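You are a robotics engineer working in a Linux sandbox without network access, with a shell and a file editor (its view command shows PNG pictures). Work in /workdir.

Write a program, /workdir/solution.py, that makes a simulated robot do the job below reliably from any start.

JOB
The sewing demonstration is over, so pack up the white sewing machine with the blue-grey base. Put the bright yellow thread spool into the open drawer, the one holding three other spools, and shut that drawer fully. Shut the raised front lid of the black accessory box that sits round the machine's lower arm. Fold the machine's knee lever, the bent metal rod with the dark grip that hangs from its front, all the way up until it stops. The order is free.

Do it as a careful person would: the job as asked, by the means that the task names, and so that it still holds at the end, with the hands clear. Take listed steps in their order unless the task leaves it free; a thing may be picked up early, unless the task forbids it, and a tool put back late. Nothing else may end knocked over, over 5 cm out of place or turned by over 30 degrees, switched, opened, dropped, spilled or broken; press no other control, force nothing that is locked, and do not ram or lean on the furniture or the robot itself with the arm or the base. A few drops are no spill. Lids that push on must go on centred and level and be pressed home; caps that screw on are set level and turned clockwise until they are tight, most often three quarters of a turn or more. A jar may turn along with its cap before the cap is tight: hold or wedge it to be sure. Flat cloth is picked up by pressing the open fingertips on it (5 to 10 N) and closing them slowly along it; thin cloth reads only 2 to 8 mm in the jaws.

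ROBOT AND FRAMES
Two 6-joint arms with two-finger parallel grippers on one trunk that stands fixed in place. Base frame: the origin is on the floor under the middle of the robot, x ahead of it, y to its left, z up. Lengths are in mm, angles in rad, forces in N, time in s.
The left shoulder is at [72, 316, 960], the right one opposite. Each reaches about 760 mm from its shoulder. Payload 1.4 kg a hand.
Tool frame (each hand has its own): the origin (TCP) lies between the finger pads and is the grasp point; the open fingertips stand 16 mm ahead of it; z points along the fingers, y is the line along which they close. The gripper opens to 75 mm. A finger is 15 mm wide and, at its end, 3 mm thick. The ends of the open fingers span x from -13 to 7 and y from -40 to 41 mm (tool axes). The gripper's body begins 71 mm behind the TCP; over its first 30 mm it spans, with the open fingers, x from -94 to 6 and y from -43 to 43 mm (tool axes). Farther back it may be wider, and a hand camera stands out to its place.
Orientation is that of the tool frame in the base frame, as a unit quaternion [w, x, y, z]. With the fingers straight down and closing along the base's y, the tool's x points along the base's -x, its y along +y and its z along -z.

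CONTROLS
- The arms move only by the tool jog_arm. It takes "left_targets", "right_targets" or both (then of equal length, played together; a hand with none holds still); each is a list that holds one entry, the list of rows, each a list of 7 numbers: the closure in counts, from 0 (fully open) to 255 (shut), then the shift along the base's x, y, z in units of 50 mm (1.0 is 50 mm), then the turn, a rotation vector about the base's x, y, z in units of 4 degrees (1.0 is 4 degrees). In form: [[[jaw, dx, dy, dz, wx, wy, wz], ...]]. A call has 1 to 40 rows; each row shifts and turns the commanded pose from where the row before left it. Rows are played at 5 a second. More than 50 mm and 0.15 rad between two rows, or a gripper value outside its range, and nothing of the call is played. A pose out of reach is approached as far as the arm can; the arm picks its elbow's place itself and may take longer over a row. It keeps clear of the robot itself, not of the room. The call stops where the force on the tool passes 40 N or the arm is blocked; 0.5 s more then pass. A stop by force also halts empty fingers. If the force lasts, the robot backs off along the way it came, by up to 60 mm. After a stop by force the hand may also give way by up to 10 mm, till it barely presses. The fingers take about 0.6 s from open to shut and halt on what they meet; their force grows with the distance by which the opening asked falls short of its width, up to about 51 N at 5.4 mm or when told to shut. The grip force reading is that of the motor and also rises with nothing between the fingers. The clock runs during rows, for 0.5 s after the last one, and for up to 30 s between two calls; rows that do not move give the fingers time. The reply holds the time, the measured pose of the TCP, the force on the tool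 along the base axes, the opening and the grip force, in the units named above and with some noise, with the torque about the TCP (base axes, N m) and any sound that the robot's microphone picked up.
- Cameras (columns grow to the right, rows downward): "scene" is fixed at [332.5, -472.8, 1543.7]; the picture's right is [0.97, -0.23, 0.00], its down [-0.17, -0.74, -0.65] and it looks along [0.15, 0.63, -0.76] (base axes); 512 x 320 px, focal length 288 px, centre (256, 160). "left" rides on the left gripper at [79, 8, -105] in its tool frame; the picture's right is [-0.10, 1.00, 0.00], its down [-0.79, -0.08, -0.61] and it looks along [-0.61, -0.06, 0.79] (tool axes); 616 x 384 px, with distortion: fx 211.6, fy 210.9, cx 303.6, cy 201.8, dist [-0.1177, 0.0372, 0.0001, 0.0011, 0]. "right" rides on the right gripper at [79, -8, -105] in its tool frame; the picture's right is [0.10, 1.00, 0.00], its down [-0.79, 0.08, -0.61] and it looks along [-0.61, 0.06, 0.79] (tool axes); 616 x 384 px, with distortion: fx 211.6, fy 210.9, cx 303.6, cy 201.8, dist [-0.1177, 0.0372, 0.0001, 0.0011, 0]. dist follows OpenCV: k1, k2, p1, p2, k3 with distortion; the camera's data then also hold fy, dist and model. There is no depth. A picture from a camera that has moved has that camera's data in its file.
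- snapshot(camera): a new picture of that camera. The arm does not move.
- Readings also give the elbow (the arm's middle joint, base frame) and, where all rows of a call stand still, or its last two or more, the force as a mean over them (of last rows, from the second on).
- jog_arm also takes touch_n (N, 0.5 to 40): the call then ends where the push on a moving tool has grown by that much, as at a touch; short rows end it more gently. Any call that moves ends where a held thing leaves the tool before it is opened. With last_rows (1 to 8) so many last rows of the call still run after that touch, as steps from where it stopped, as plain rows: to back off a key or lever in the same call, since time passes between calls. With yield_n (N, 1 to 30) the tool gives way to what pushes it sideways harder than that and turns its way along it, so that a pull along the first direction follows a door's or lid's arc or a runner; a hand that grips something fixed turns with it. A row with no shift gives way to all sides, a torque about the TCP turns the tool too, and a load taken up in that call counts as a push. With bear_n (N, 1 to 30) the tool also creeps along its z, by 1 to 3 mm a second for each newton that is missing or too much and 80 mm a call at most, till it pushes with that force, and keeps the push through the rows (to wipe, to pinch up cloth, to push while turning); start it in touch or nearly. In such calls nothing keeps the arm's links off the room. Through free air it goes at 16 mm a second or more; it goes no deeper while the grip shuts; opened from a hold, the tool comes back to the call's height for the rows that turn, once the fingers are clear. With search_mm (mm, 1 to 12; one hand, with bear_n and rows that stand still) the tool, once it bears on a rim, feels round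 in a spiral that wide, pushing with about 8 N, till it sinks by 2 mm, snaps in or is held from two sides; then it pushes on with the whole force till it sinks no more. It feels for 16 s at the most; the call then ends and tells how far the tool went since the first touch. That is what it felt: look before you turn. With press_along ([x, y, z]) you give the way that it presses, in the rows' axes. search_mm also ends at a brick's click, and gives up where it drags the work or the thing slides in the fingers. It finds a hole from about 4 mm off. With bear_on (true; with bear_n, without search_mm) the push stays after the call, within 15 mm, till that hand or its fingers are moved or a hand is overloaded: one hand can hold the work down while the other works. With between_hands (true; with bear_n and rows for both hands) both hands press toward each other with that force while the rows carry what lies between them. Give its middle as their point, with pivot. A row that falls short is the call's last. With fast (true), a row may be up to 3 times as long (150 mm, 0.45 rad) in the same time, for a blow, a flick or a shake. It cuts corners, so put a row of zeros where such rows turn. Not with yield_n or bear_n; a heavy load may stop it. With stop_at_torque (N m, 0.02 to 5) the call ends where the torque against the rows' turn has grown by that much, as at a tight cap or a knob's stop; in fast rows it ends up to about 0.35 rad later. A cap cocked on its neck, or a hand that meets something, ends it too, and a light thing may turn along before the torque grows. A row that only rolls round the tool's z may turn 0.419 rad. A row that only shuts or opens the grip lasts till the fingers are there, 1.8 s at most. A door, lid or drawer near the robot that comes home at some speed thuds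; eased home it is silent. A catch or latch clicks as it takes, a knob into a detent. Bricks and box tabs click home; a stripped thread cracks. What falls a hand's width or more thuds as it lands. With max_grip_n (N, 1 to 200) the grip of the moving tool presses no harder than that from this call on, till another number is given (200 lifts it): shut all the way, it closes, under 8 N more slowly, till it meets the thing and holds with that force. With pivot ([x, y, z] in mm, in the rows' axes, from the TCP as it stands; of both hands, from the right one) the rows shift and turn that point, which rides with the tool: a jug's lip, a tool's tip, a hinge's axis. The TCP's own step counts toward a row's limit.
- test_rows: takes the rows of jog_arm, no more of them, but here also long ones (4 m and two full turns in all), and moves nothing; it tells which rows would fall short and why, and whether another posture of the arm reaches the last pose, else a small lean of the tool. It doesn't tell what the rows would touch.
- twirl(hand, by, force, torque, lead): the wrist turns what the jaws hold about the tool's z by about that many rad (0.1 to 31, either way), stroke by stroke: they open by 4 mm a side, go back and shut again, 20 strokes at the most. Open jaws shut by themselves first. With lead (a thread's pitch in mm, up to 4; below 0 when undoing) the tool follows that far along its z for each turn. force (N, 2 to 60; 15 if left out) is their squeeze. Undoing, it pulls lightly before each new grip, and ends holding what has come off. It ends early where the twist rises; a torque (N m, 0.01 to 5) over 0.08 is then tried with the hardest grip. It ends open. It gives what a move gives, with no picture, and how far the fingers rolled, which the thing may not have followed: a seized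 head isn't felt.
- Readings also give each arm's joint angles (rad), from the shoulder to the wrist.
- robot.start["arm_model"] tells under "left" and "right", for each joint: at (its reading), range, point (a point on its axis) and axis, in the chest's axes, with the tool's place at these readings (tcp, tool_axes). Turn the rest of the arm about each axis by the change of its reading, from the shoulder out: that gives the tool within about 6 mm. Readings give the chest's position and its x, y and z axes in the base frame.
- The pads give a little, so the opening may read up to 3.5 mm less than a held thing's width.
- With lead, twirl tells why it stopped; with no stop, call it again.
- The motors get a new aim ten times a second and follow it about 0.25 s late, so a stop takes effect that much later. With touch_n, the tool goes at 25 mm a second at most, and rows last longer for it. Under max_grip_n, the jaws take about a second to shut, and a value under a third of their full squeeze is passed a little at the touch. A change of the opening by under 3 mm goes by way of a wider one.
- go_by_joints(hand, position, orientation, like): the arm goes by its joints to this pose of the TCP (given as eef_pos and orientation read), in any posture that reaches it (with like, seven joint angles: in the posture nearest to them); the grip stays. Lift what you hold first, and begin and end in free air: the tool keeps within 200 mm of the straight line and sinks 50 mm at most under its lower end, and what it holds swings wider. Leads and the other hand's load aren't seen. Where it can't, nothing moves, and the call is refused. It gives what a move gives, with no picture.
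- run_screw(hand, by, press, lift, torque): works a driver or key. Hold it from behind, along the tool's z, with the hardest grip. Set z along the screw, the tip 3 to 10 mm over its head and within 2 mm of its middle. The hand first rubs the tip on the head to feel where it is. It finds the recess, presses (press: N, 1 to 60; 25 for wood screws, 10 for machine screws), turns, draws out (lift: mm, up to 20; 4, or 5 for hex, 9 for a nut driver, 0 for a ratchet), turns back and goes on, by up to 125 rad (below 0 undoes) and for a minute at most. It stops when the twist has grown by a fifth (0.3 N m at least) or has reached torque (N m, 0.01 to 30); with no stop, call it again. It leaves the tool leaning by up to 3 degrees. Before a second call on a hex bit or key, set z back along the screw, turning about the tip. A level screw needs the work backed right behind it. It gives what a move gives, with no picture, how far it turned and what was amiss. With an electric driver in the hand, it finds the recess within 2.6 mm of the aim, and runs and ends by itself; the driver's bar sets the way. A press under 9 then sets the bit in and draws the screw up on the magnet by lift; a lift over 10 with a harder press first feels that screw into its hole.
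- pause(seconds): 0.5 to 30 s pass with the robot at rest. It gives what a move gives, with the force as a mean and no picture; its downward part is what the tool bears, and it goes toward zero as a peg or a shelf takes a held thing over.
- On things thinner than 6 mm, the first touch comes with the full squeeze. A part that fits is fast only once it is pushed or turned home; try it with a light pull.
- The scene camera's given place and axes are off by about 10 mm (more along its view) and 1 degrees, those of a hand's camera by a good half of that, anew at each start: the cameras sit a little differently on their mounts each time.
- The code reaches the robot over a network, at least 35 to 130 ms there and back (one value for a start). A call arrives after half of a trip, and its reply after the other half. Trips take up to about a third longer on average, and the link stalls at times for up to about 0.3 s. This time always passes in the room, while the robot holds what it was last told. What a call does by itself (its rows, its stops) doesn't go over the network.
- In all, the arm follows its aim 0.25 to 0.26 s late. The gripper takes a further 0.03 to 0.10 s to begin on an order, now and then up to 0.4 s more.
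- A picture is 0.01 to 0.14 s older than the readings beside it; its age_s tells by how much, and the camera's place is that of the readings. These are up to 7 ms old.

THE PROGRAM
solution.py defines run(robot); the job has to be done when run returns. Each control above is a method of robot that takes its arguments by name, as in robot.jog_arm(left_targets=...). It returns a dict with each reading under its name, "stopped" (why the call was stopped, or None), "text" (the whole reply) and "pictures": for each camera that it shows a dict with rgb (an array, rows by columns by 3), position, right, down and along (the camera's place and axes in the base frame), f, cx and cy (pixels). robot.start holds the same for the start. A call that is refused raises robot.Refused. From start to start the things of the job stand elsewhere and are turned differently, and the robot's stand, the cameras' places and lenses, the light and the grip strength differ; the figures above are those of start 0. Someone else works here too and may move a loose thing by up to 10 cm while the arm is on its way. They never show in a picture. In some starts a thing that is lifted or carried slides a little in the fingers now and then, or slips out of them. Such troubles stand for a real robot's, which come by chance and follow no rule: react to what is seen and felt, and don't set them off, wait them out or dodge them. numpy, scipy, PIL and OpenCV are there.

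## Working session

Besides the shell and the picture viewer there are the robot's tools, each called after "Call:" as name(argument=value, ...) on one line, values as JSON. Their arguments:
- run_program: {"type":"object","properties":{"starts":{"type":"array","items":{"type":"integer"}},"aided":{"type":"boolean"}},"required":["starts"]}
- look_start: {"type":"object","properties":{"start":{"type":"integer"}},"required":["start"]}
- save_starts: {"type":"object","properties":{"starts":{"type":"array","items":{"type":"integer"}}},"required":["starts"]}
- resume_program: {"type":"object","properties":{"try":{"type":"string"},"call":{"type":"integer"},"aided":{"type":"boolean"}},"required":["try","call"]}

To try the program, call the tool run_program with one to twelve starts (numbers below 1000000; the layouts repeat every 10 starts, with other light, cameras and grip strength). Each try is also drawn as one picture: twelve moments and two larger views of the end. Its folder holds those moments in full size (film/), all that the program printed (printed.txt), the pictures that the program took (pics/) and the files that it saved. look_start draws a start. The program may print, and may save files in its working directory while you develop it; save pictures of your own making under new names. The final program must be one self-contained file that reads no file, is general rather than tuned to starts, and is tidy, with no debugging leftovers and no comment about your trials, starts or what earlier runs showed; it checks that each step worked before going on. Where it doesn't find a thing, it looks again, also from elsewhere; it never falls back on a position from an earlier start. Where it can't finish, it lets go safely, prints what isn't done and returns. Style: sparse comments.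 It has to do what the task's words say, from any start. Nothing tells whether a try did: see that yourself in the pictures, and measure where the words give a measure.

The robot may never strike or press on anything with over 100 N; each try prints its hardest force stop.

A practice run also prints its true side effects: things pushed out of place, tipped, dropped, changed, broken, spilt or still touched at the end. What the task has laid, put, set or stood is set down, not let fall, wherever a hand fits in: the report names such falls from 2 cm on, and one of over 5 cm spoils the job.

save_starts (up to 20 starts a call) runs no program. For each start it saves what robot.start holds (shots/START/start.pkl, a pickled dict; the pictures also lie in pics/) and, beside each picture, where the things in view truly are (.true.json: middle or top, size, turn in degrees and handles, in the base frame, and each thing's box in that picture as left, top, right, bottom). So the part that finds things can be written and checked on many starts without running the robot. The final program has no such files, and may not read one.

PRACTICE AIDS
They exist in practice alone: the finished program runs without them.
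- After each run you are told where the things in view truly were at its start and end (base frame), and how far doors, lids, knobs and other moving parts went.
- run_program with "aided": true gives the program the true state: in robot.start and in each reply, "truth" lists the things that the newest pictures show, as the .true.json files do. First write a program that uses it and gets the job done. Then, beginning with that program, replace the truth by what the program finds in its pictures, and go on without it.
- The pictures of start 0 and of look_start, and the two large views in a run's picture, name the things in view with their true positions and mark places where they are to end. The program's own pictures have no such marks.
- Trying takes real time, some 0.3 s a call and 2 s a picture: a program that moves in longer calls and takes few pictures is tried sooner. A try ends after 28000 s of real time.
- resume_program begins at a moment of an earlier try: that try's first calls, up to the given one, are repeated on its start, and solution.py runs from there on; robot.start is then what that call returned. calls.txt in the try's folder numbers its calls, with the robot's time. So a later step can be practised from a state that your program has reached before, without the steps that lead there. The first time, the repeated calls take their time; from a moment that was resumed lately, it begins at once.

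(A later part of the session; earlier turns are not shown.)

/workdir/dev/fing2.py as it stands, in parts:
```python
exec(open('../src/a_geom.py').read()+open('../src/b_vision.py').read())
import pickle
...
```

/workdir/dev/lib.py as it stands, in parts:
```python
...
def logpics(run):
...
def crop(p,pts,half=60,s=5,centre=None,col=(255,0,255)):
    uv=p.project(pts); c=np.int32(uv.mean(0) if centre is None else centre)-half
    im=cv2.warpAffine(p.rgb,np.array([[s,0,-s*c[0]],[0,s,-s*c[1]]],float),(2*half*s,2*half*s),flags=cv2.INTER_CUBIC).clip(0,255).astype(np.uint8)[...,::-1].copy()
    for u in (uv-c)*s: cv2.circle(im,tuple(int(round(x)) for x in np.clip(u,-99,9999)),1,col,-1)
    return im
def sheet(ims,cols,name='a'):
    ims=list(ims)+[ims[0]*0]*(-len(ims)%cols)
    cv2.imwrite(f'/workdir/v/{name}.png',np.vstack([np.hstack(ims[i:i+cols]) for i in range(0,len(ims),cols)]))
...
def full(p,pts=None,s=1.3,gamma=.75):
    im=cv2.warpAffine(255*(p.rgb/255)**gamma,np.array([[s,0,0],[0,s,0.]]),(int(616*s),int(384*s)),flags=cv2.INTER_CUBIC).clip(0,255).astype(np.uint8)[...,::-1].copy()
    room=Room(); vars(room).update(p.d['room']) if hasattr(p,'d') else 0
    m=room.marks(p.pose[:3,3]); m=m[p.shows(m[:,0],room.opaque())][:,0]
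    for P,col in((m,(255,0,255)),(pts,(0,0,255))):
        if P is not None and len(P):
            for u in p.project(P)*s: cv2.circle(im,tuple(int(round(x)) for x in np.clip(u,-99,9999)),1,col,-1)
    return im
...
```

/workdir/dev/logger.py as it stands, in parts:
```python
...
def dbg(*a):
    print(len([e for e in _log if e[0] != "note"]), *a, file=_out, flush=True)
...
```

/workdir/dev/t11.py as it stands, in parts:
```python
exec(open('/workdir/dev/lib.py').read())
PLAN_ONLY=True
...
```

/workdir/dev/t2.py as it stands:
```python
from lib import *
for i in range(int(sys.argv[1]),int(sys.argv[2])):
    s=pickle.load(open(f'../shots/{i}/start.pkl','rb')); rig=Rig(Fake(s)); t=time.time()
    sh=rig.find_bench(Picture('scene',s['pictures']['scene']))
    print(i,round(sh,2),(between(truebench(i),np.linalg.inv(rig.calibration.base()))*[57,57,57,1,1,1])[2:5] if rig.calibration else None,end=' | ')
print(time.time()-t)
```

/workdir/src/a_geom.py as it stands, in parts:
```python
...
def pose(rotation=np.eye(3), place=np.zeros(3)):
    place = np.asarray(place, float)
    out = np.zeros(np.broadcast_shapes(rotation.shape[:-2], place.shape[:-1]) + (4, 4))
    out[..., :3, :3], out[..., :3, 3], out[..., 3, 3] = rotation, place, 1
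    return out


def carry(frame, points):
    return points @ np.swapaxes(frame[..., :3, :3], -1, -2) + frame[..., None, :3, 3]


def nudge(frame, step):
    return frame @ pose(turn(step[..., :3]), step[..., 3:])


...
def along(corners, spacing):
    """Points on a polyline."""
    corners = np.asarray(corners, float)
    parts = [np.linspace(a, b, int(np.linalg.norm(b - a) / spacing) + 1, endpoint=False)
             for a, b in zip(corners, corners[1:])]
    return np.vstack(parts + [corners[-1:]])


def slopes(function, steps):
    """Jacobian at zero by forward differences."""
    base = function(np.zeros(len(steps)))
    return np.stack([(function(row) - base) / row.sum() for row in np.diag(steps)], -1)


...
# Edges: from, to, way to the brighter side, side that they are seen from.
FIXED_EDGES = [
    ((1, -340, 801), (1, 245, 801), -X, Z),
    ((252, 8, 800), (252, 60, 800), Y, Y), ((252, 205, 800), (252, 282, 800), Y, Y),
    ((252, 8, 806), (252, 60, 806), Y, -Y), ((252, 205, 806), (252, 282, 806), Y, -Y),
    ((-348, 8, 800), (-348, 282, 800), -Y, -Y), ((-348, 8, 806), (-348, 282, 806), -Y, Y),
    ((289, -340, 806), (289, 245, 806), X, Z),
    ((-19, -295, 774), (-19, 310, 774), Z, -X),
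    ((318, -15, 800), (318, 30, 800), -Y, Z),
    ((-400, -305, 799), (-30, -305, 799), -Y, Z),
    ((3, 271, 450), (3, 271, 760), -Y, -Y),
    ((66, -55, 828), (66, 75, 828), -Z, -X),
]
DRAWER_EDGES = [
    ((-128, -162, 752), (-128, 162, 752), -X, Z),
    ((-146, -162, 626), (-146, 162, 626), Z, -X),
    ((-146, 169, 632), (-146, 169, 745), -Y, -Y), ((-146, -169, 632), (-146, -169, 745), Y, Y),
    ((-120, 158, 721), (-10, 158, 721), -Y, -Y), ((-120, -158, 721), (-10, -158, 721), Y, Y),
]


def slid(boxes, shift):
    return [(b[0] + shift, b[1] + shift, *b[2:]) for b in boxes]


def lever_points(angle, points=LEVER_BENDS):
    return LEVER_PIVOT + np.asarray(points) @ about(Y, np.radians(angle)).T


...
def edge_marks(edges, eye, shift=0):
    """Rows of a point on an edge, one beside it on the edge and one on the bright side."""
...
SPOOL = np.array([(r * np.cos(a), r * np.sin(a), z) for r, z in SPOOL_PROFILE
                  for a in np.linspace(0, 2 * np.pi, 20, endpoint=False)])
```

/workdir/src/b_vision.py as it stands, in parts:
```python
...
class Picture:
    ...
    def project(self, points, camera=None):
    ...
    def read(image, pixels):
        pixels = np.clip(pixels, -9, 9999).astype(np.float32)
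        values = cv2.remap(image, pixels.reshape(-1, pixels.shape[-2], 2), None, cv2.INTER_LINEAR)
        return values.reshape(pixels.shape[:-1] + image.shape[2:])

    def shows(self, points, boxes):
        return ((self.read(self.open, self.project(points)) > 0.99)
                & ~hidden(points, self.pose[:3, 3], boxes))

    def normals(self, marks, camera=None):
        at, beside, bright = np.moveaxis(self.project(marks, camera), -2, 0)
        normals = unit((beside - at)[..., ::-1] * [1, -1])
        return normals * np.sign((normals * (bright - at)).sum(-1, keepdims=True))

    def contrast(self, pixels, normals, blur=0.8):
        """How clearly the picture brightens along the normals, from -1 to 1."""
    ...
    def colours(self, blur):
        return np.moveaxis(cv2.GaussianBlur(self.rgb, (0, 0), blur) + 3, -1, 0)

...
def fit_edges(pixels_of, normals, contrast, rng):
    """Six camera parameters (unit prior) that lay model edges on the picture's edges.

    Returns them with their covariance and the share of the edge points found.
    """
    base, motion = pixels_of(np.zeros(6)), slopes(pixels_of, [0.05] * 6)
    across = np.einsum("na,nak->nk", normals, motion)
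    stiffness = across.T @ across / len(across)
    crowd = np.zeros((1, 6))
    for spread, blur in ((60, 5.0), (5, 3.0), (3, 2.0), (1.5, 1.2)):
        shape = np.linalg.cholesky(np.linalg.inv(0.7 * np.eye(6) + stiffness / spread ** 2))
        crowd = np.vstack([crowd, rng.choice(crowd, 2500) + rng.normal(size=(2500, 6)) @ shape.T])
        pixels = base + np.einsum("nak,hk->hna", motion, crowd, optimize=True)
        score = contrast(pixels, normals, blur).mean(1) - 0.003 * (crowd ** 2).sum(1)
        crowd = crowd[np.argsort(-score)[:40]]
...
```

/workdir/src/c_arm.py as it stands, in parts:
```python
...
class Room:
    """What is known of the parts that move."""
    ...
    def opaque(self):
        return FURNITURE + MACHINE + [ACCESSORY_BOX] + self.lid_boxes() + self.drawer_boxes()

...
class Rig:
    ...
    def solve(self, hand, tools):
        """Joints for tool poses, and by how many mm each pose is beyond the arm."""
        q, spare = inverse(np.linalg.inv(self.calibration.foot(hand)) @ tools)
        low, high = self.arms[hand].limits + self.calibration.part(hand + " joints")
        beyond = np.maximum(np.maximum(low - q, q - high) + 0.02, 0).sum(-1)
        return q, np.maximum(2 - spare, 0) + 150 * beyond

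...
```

```bash
cd /workdir && cat > d.sh <<'E'
#!/bin/bash
sed 's/array//g;s/np.float64//g;s/  */ /g;s/\([0-9]\.[0-9][0-9]\)[0-9]*/\1/g;s/\[ /[/g' /workdir/runs/$1/dbg.txt
E
chmod +x d.sh; ./d.sh 007_start0 | tail -n +4; ./d.sh 007_start5 | tail -n +4 | grep -v press
```

```text
4 STEP stow_spool
5 look scene 0.87 moved [0.1 -0. -0. ] [0.3 1.5 0.5]
5 setting left [-57.7 -111.4 -81.9 36.2 12.1 -0.2] [6.7, 8.0, 2.0]
5 setting right [-71.1 -81.7 -0.1 31.1 -0.1 -0.3] [-1.2, 3.4, 0.3]
5 grasp left [39. 161.1 824. ] [0.6 0.8 -0.1] [-39.4 24.7 7.9] 5.35
5 grasp right [39. 161.1 824. ] [0.6 0.8 -0.1] [19.7 77. 8. ] -9.33
13 look left 0.94 moved [-0.6 0.3 -3.4] [-17. 0.8 -9.9]
13 look left 0.91 moved [-0.1 -0.3 -0.1] [-0.2 1. -0.3]
13 look left 0.94 moved [-0. 0.2 0.3] [1.5 -0.5 0.9]
13 look left 0.9 moved [-0.4 -0.2 -0.2] [1.6 1.2 0.2]
13 grasp left [39. 161.1 824. ] [0.6 0.8 -0.1] [-39.3 23.1 8. ] 5.28
15 look left 0.91 moved [-0. -0.3 -0.1] [-0.1 0.7 0.4]
15 sight [34.6 154.5 831.1] [0. 0. 1.] 0.36
15 grasp left [34.6 154.5 831.1] [0. 0. 1.] [-34.5 26.9 0. ] 11.76
17 look left 0.95 moved [0. -0.1 0. ] [-0. 0.2 0.1]
17 sight [33.9 155. 833.1] [0. 0. 1.] 0.38
19 look left 0.9 moved [0. 0. 0.] [0.4 0.2 0.2]
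19 sight [32.7 153.8 833.9] [0. 0. 1.] 0.55
22 look left 0.88 moved [0. 0.1 -0. ] [0.7 0.1 0.3]
22 sight [36.5 150.9 829.2] [0. 0. 1.] 0.48
26 look left 0.88 moved [0.1 -0.1 0. ] [0.1 -0.2 0.1]
26 hold [5.2 -0.9 -0. -3.5 0.1 3.3] 30.6 [(0.44)]
26 setting left [-66.3 -75.7 -88.3 25.8 7.2 -0.1] [4.6, 5.9, 2.7]
26 setting left [-61.7 -88.8 -82.1 30.3 11.1 -0.2] [6.0, 6.9, 2.7]
28 look left 0.88 moved [0. 0.2 0.1] [3.4 -0.8 -0.5]
28 hold [-17.9 -16.3 0. 4.7 -2.5 -8.6] 30.6 [(0.58)]
28 setting left [-69. -50.8 -80.7 3.4 12.3 -0.2] [7.5, 7.6, -0.0]
30 look left 0.77 moved [0.1 -0. -0. ] [-0.3 -0.1 -0. ]
30 hold [1.9 2.7 -0. -1.7 2.2 4.4] 30.6 [(0.37)]
30 setting left [-58.2 -22.9 -66. 15. 24.9 -0.2] [6.3, 7.9, 0.4]
32 look left 0.86 moved [-0. -0.2 0.1] [-1.1 0.4 0.3]
32 hold [-5.4 -6.5 0. -0.5 0.6 -1. ] 30.6 [(0.59)]
32 setting left [-63.2 -24.9 -72. 8.9 21. -0.1] [6.2, 6.7, -4.1]
38 lower [-75.8 -35.6 806.1] [-0.7 -0.5 -1. ] [5.2 -2.1 -0.8]
39 look left 0.89 moved [-0. 0.1 -0. ] [0.7 0. -0.3]
39 hold [2.4 2.5 -0. 0.1 0.2 1.9] 30.6 [(0.52)]
41 lower [-70.4 -35.6 741.1] [0.2 0.9 -0.9] [-1.5 0.3 0.1]
42 look left 0.75 moved [0. -0. 0.1] [-0.5 0.8 0. ]
42 hold [1.7 2.7 -0. -0.5 -0.5 -0.5] 30.6 [(0.45)]
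46 lower [-64.9 -35.6 686.1] [-1.1 0.1 -0.1] [-0.7 1.2 -0.6]
47 look left 0.0 moved [-0. 0. 0.] [-0. 0. 0.]
47 hold [4.8 4.6 -0. -0.9 1.1 0.2] 30.6 [(0.37)]
52 lower [-64.9 -35.6 676.1] [-1.1 1.8 -1. ] [3.7 -1.1 -3.2]
53 look left 0.0 moved [0. 0. 0.] [0. 0. 0.]
53 hold [6.1 3.6 0. 3.2 -2.5 -1.6] 30.6 [(0.24)]
58 look left 0.95 moved [0.1 0.2 -0.2] [1. -1.2 0.2]
58 STEP shut_drawer
58 drawer left [3.1 650. -12.6 75.2] 24.67
60 look left 0.61 moved [0.3 -0. 0.4] [-0.5 -2.2 -1.2]
63 press [-14.9 5.3 649.2] [-4.6 2.1 1.3]
64 !! 124.9 None {'heard': 'thud'}
64 press [-11. 5.8 649.7] [-4.2 2. 1.9]
65 press [-10.3 6.1 649. ] [-6. 3.2 3.4]
66 press [-9.3 5.7 649.5] [-7.7 3.2 3.8]
67 press [-9.5 5.5 649.3] [-8.9 3.2 3.2]
68 press [-9.6 4.5 648.9] [-10.4 2.7 2.7]
68 drawer gap -3.56
69 STEP shut_lid
69 lid left [-5.6 -0. 58.3] 23.83
71 look left 0.68 moved [-0. -0. -0.1] [-0.2 0.3 -0.2]
71 lid dark 42 1.0
77 !! 149.3 None {'heard': 'thud'}
78 press [80.4 -8.7 878.8] [-0.7 -0.4 2.8]
79 press [81.7 -10.9 878.5] [-0.4 0.1 3.1]
79 lid top 864.32
82 look left 0.82 moved [-0. -0. -0.] [-0.1 0.5 0.2]
82 lid dark 66 0.03
82 STEP fold_lever
82 lever [(([0.7, -100. , 0. , 70.7, 0. ]), (16.99), 'left'), (([0.9, 19.3, -33.4, 83.2, 30. ]), (8.34), 'right')]
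84 look left 0.0 moved [-0. -0. 0.] [-0. 0. -0.]
89 look left 0.0 moved [0. 0. 0.] [-0. 0. -0.]
90 rod 9.0
91 fold [-167.2 -203. 746.3] [-1.3 1.1 -1.8 14.9 6.6 0.8] 8.1 [6.1 -3.4 -6.4]
93 fold [-188.5 -203. 834.8] [-2.3 2. -1.5 20. 14.5 -1. ] 8.0 [4.6 -3.8 -5.9]
95 fold [-178.3 -203. 925.2] [-1.2 2.4 -1.4 19. 15.2 -1.4] 8.0 [3. -1.1 -5.5]
97 fold [-137.8 -203. 1006.7] [-0.9 3. -1.5 15.6 14.6 -1.8] 7.9 [-5.8 1.3 -2.8]
99 press [-145.8 -199.1 989.9] [-4.1 5.9 -1.5]
100 press [-144.7 -199.1 991.1] [-4. 4.7 -2.5]
101 press [-143.7 -199.4 992.6] [-3.8 4.7 -2.7]
102 press [-143.4 -199.4 993.8] [-3.2 3.9 -3.1]
103 press [-142.3 -199.6 995.2] [-4.3 4.8 -2.9]
104 press [-140.2 -199.6 996.8] [-3.5 2.4 -3.5]
105 press [-139.6 -199.8 997.9] [-3.8 3. -3. ]
106 press [-138.7 -199.8 999. ] [-3.7 2.4 -3.7]
107 press [-137.4 -200.1 1000.4] [-3.4 2.8 -4.1]
108 press [-136.6 -200.1 1001.8] [-4.4 3.6 -3.8]
109 press [-136.2 -200.3 1002.9] [-3.6 2.7 -4.2]
110 press [-133.8 -200.3 1004.6] [-4. 3.4 -4.3]
111 press [-132.8 -200.3 1005.8] [-2.8 0.8 -4.8]
112 press [-132.1 -200.7 1007.5] [-3.7 2.2 -4.2]
113 press [-131. -200.7 1008.1] [-3.1 -0.2 -4.7]
114 press [-130. -200.7 1009.3] [-5. 3.3 -4.2]
115 press [-129. -200.7 1009.5] [-5.7 4. -4.4]
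116 press [-129.2 -200.7 1009.4] [-5.3 2.9 -6.2]
117 press [-129.3 -200.9 1009.7] [-6.3 4.3 -5.5]
118 press [-128.7 -200.8 1009.5] [-6.1 2.8 -6.2]
121 look left 0.0 moved [-0. 0. 0.] [0. 0. -0.]
123 look left 1.0 moved [-0.1 -0.2 -0.1] [-1.3 0.2 -0.2]
125 look scene 0.81 moved [0. 0. -0.] [-0.3 0.9 0.5]
125 cpu 32.23
4 STEP stow_spool
5 look scene 0.79 moved [0.1 -0.1 0. ] [1.6 2.2 -1.1]
5 setting left [-95. 30. -53. 77. 25. -0.1] [-95.0, -74.2, -95.0]
5 setting right [-74.3 -77.7 5.1 29.6 4.7 -0.3] [-1.0, 3.7, 0.4]
5 grasp left [32.8 229.6 832.9] [0. 0. 1.] [-24.1 67.9 0. ] 7.71
5 grasp right [32.8 229.6 832.9] [0. 0. 1.] [23. 73.3 0. ] 7.16
13 look right 0.79 moved [-0. 2.1 -3.5] [-5.3 6.1 -5.1]
13 look right 0.82 moved [-0. 0.1 -0.1] [-0.2 -0.2 0.4]
13 look right 0.89 moved [0.3 0.2 0.1] [-0.7 -0.6 -1.4]
13 look right 0.82 moved [-0.1 0.1 -0.1] [-0. 0.6 0.5]
13 grasp right [32.8 229.6 832.9] [0. 0. 1.] [25.3 76.6 0. ] 6.82
15 look right 0.46 moved [-0. 0. -0.] [0. -0. 0.]
15 sight [36.9 233.4 835.5] [0. 0. 1.] 0.34
15 grasp right [36.9 233.4 835.5] [0. 0. 1.] [22.3 80.4 0. ] 6.44
17 look right 0.0 moved [0. 0. 0.] [0. 0. 0.]
17 sight [44. 236. 839.4] [0. 0. 1.] 0.47
17 grasp right [44. 236. 839.4] [0. 0. 1.] [25.9 83.1 4.3] 4.88
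19 look right 0.0 moved [-0. 0. 0.] [0. 0. -0.]
19 sight [46. 234.4 840.2] [0. 0. 1.] 0.68
23 look right 0.0 moved [0. -0. 0.] [-0. 0. 0.]
23 sight [17.7 218.2 828.6] [-0.9 -0.5 -0.1] 1.71
23 STEP shut_drawer
23 drawer right [103.2 684.3 0.3 75.6] 23.90
25 look right 0.8 moved [0.5 0.4 -0.1] [-0.6 -2.8 -3.7]
29 drawer gap 0.98
30 STEP shut_lid
30 lid right [-5.6 0. 72.4] 23.12
32 look right 0.81 moved [-0.5 -0.2 0.2] [0.3 2.8 2.8]
32 lid dark 49 0.97
36 !! 74.4 None {'heard': 'thud'}
38 lid top 865.41
41 look right 0.73 moved [-0.1 -0.1 -0. ] [-0.2 0.2 0.6]
41 lid dark 66 0.07
41 STEP fold_lever
41 lever [(([0.5, -52.8, -36.4, 91.5, 30. ]), (-639.52), 'left'), (([1. , -63.2, -0.1, 83.3, 10. ]), (16.79), 'right')]
43 look right 0.0 moved [-0. 0. 0.] [-0. 0. 0.]
47 look right 0.0 moved [-0. -0. -0.] [0. 0. 0.]
48 rod 21.1
49 fold [-189.1 -203. 664.6] [-0.6 0.7 -2.1 5.7 -2.3 2.3] 20.9 [4.7 -3.6 -4.5]
51 fold [-237.1 -203. 765.5] [-0.8 1.1 -1.5 9.4 1. 3.3] 20.9 [4.7 -2.7 -5.3]
53 fold [-247.7 -203. 876.7] [-0.6 1.4 -1.1 12.2 3.9 4. ] 20.9 [-2.6 -1.1 -3. ]
55 fold [-219.5 -203. 984.8] [-0.2 1.7 -2.2 9. -1.1 2.8] 20.9 [-8.1 -2.4 -2.7]
68 look right 1.0 moved [-0.2 -0.1 0.2] [1.1 0.8 0.1]
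70 look right 0.97 moved [-0. 0.1 0. ] [0.4 -0.1 -0. ]
72 look scene 0.67 moved [0. 0.1 -0.1] [-1.3 0.6 1.1]
72 cpu 14.85
```

View /workdir/runs/007_start0/film.png

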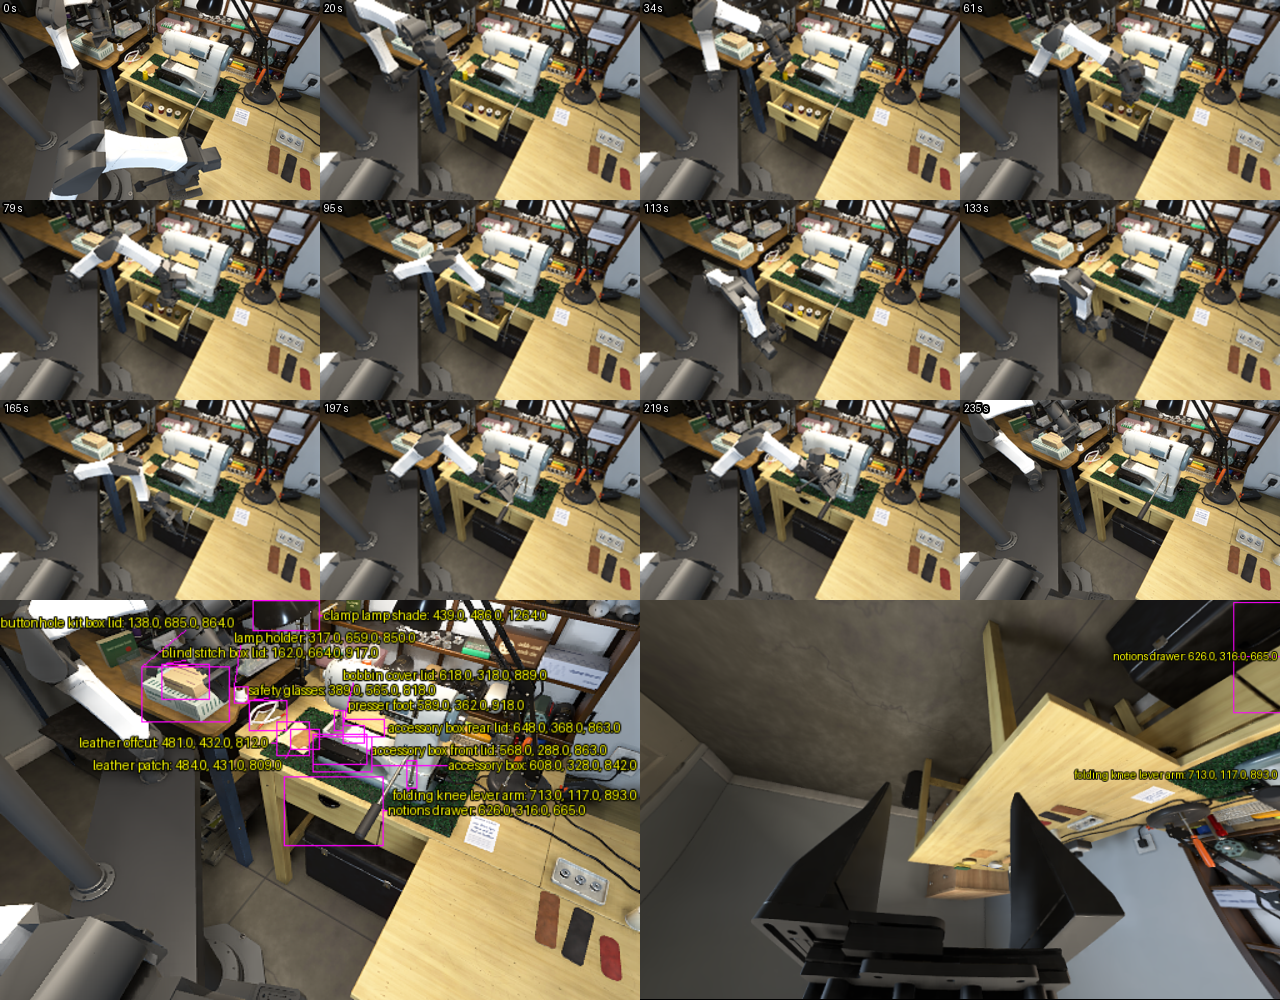

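```bash
cd /workdir && cat > dev/show.py <<'E'
exec(open('/workdir/dev/lib.py').read())
ims=[]
for a in sys.argv[2:]:
    if not a.lstrip('-').isdigit(): P=logpics('/workdir/runs/'+a); continue
    p=P[int(a)]; print(a,p.name,p.pose[:3,3],round(p.share,2))
    pts=[along(lever_points(p.d['room']['lever']),15)]
    if p.d['room']['spool'] is not None: pts.append(carry(p.d['room']['spool'],SPOOL))
    im=full(p,np.vstack(pts),float(sys.argv[1]))[::-1,::-1].copy() if p.name!='scene' else full(p,np.vstack(pts),float(sys.argv[1]))
    cv2.putText(im,a,(5,20),0,.7,(0,0,255),2); ims.append(im)
sheet(ims,min(len(ims),int(1700/616/float(sys.argv[1]))))
E
python3 dev/show.py 0.85 007_start5 8 9 10 11 007_start0 11 12 13 18 20
```

```text
8 right [-121.1  144.9  811.1] 0.46
9 right [-119.6  159.4  802.8] 0
10 right [-107.6  150.7  799.5] 0
11 right [-75.5 164.4 793.3] 0
11 left [-59.7 222.3 901.9] 0.88
12 left [-54.7 219.2 913. ] 0.88
13 left [-90.3  25.2 919. ] 0.88
18 left [-62.2  55.6 775.1] 0
20 left [-76.5  56.6 977.6] 0.95
```

View /workdir/v/a.png

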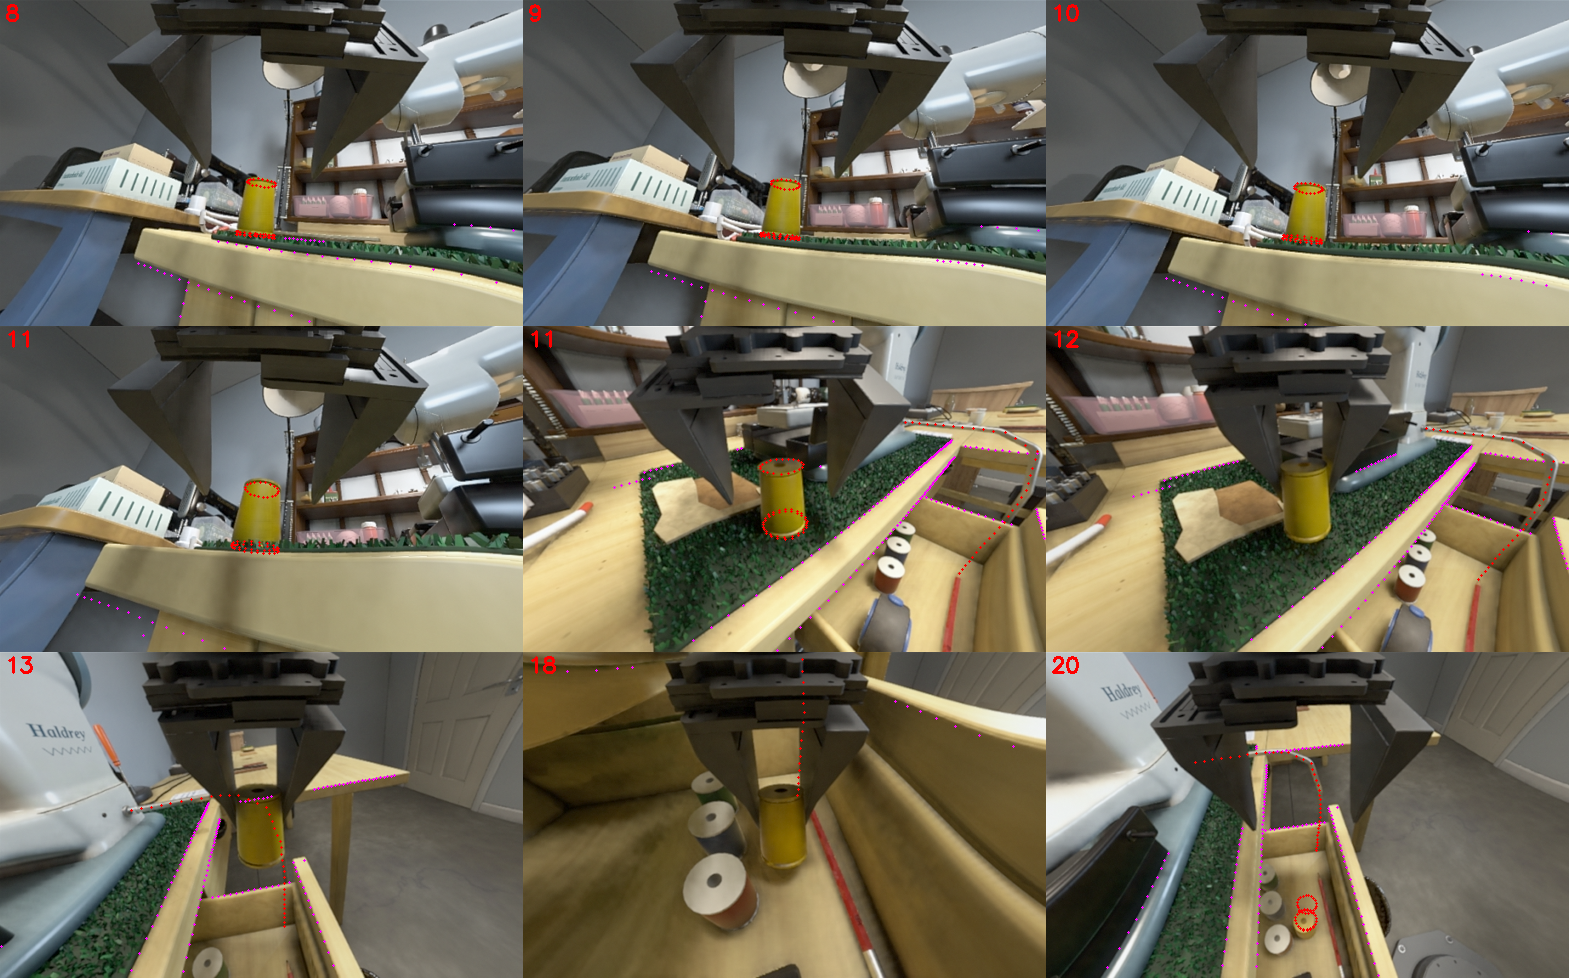

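```bash
cd /workdir && cat > dev/t6.py <<'E'
exec(open('/workdir/dev/lib.py').read())
P=logpics('runs/007_start0');Q=logpics('runs/007_start5')
A=[];B=[];C=[]
for p,c,h in ((P[11],(312,180),65),(P[12],(308,180),65),(P[13],(308,180),65),(P[18],(308,180),65),(P[20],(310,68),26),(Q[11],(310,160),65)):
    s=130//h; e=np.zeros((1,3))
    A.append(crop(p,e,h,s,c))
    R,G,Bl=p.colours(.7); rgb=p.rgb
    p.rgb=cv2.applyColorMap(np.uint8(np.clip(np.floor(Bl/G*10)/7,0,1)*255),cv2.COLORMAP_JET)[...,::-1].astype(np.float32)
    B.append(crop(p,e,h,s,c))
    p.rgb=np.dstack([np.clip((G-Bl)*2,0,255)]*3); C.append(crop(p,e,h,s,c))
sheet(A+B+C,6)
E
python3 dev/t6.py
```

```text
(no output)
```

View /workdir/v/a.png

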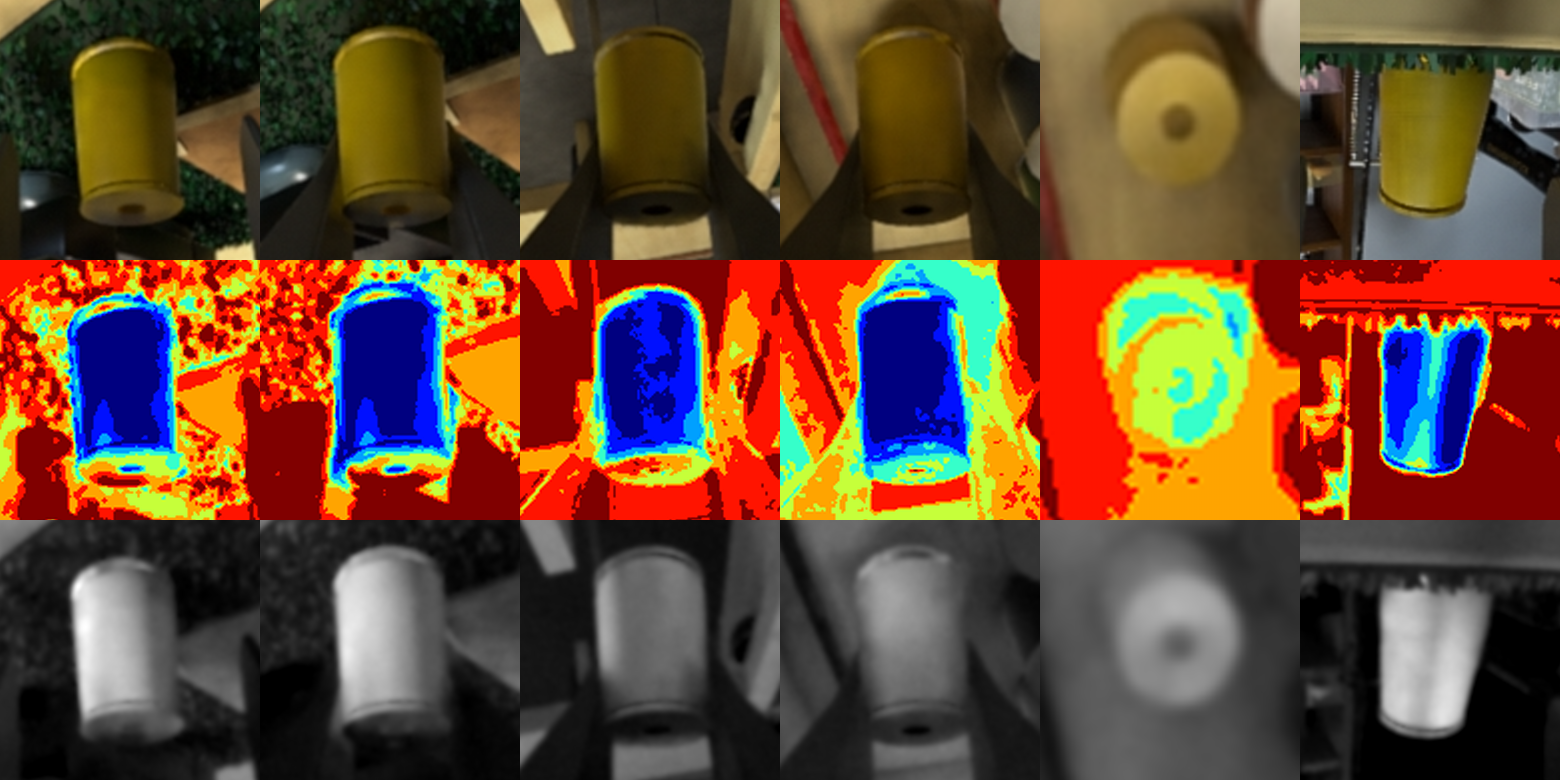

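```bash
cd /workdir && cat > dev/eba.py <<'E'
exec(open('/workdir/dev/lib.py').read())
from scipy.sparse import lil_matrix
from scipy.sparse.linalg import lsqr
P=[p for r in sys.argv[1:] for p in logpics('runs/'+r) if p.name!='scene' and p.share>.55 and p.d['room']['drawer']==0]
E=FIXED_EDGES+DRAWER_EDGES; off=np.zeros((len(E),3)); dz=np.zeros((len(P),6)); print(len(P))
sd=np.array([.008]*3+[3]*3)
for reach in (5,3,2.5,2):
    rows=[];stat=[[] for e in E]
    for i,p in enumerate(P):
        cam=nudge(p.pose,dz[i]*sd)
        for j,e in enumerate(E):
            m=edge_marks([e],cam[:3,3])
            if not len(m): continue
            m=m[p.shows(m[:,0],Room().opaque())]+off[j]
            if not len(m): continue
            n=p.normals(m,cam); uv=p.project(m[:,0],cam); st=np.linspace(-reach,reach,41)
            pr=p.contrast(uv[:,None]+st[:,None]*n[:,None],n[:,None]); pk=(pr*np.exp(-.3*(st/reach)**2)).argmax(1); s=pr[np.arange(len(pk)),pk]
            cr=np.maximum(pr-.7*s[:,None],1e-9)*(abs(st-st[pk,None])<2); o=cr@st/cr.sum(1)
            A=np.einsum('na,nak->nk',n,slopes(lambda z:p.project(m[:,0],nudge(cam,z*sd)),[.01]*6)); B=np.einsum('na,nak->nk',n,slopes(lambda z:p.project(m[:,0]+z,cam),[.01]*3))
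            w=np.sqrt(np.clip(s-.2,0,1))/(1+(o/(.5*reach))**2)
            rows.append((i,j,A*w[:,None],B*w[:,None],o*w)); stat[j]+=list(zip(s,o))
    N=6*len(P)+3*len(E); H=np.zeros((N,N)); g=np.zeros(N)
    for i,j,A,B,o in rows:
        ix=np.r_[6*i+np.arange(6),6*len(P)+3*j+np.arange(3)]; J=np.c_[A,B]; H[np.ix_(ix,ix)]+=J.T@J; g[ix]+=J.T@o
    pw=np.r_[np.ones(6*len(P))*.3,np.ones(3*len(E))/1.5**2]
    x=np.linalg.solve(H+np.diag(pw),g-pw*np.r_[dz.ravel(),off.ravel()]); dz+=x[:6*len(P)].reshape(-1,6); off+=x[6*len(P):].reshape(-1,3)
for e,o,s in zip(E,off,stat):
    s=np.array(s).reshape(-1,2); print(e[0],e[1],o,len(s),np.mean((s[:,0]>.25)&(abs(s[:,1])<1)).round(2) if len(s) else '')
E
python3 dev/eba.py 006_start0 006_start5 007_start0 007_start5
```

```text
49
(1, -340, 801) (1, 245, 801) [ 0.3  0.  -0.6] 2136 0.99
(252, 8, 800) (252, 60, 800) [0. 0. 0.] 0 
(252, 205, 800) (252, 282, 800) [0. 0. 0.] 0 
(252, 8, 806) (252, 60, 806) [0. 0. 0.] 0 
(252, 205, 806) (252, 282, 806) [ 0.  -0.   0.3] 168 0.02
(-348, 8, 800) (-348, 282, 800) [-0.  -0.   0.1] 170 0.01
(-348, 8, 806) (-348, 282, 806) [0. 0. 0.] 27 0.0
(289, -340, 806) (289, 245, 806) [0.3 0.  0.7] 344 0.92
(-19, -295, 774) (-19, 310, 774) [-0.2 -0.   0.8] 2150 0.88
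(318, -15, 800) (318, 30, 800) [0. 0. 0.] 0 
(-400, -305, 799) (-30, -305, 799) [-0.  -1.1 -1.2] 645 0.96
(3, 271, 450) (3, 271, 760) [-0.5  0.5  0. ] 545 0.91
(66, -55, 828) (66, 75, 828) [ 1.1  0.  -0.5] 526 0.98
(-128, -162, 752) (-128, 162, 752) [-0.7  0.   0. ] 1202 0.88
(-146, -162, 626) (-146, 162, 626) [-0.3  0.   1.4] 830 0.99
(-146, 169, 632) (-146, 169, 745) [-0.3 -0.6 -0. ] 245 0.79
(-146, -169, 632) (-146, -169, 745) [-0.5  1.9 -0. ] 277 0.95
(-120, 158, 721) (-10, 158, 721) [ 0.  -0.3 -0.3] 223 0.96
(-120, -158, 721) (-10, -158, 721) [-0.   1.2  0.2] 391 0.93
```

```bash
cd /workdir && python3 - <<'E'
s=open('src/a_geom.py').read()
i=s.index('FIXED_EDGES = ['); j=s.index('def slid')
s=s[:i]+'''FIXED_EDGES = [
    ((1, -340, 800.4), (1, 245, 800.4), -X, Z),
    ((8, 252, 800), (282, 252, 800), Y, Y), ((8, 252, 806), (282, 252, 806), Y, -Y),
    ((8, -348, 800), (282, -348, 800), -Y, -Y), ((8, -348, 806), (282, -348, 806), -Y, Y),
    ((289, -340, 807), (289, 245, 807), X, Z),
    ((-19, -295, 775), (-19, 310, 775), Z, -X),
    ((-15, 318, 800), (30, 318, 800), -Y, Z),
    ((-19, 318, 778), (-19, 318, 798), -Y, -Y),
    ((-400, -306, 798), (-30, -306, 798), -Y, Z),
    ((3, 271, 450), (3, 271, 760), -Y, -Y),
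    ((67, -55, 827.5), (67, 75, 827.5), -Z, -X),
    ((66, -60, 832), (66, -60, 854), -Y, Y),
]
DRAWER_EDGES = [
    ((-128.5, -162, 752), (-128.5, 162, 752), -X, Z),
    ((-146, -162, 627), (-146, 162, 627), Z, -X),
    ((-146, 168, 632), (-146, 168, 745), -Y, -Y), ((-146, -168, 632), (-146, -168, 745), Y, Y),
    ((-120, 157, 721), (-10, 157, 721), -Y, -Y), ((-120, -157, 721), (-10, -157, 721), Y, Y),
]


'''+s[j:]
open('src/a_geom.py','w').write(s)
E
python3 dev/eba.py 006_start0 006_start5 007_start0 007_start5; python3 dev/t2.py 0 12
```

```text
49
(1, -340, 800.4) (1, 245, 800.4) [ 0.5  0.  -0.3] 2141 0.99
(8, 252, 800) (282, 252, 800) [0. 0. 0.] 0 
(8, 252, 806) (282, 252, 806) [0.  1.1 0.8] 667 0.62
(8, -348, 800) (282, -348, 800) [0. 0. 0.] 0 
(8, -348, 806) (282, -348, 806) [-0.  -0.2 -0.6] 484 0.88
(289, -340, 807) (289, 245, 807) [ 0.2 -0.  -0.3] 347 0.92
(-19, -295, 775) (-19, 310, 775) [-0.3 -0.   0.1] 2145 0.88
(-15, 318, 800) (30, 318, 800) [0.  0.4 0.2] 94 0.98
(-19, 318, 778) (-19, 318, 798) [-0.8  0.2 -0. ] 66 0.89
(-400, -306, 798) (-30, -306, 798) [ 0.  -0.2 -0.2] 646 0.96
(3, 271, 450) (3, 271, 760) [-0.5 -0.4 -0. ] 545 0.9
(67, -55, 827.5) (67, 75, 827.5) [-0.2  0.   0.1] 525 0.98
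(66, -60, 832) (66, -60, 854) [ 1.1  1.  -0. ] 74 0.99
(-128.5, -162, 752) (-128.5, 162, 752) [-0.1  0.   0.2] 1198 0.88
(-146, -162, 627) (-146, 162, 627) [-0.3  0.   1. ] 832 0.99
(-146, 168, 632) (-146, 168, 745) [-0.2 -0.5 -0. ] 245 0.78
(-146, -168, 632) (-146, -168, 745) [-0.6  1.  -0. ] 278 0.94
(-120, 157, 721) (-10, 157, 721) [ 0.  -0.  -0.3] 223 0.96
(-120, -157, 721) (-10, -157, 721) [-0.   0.   0.2] 392 0.93Traceback (most recent call last):
  File "/workdir/dev/t2.py", line 3, in <module>
    s=pickle.load(open(f'../shots/{i}/start.pkl','rb')); rig=Rig(Fake(s)); t=time.time()
                  ~~~~^^^^^^^^^^^^^^^^^^^^^^^^^^^^^^^^
FileNotFoundError: [Errno 2] No such file or directory: '../shots/0/start.pkl'
```

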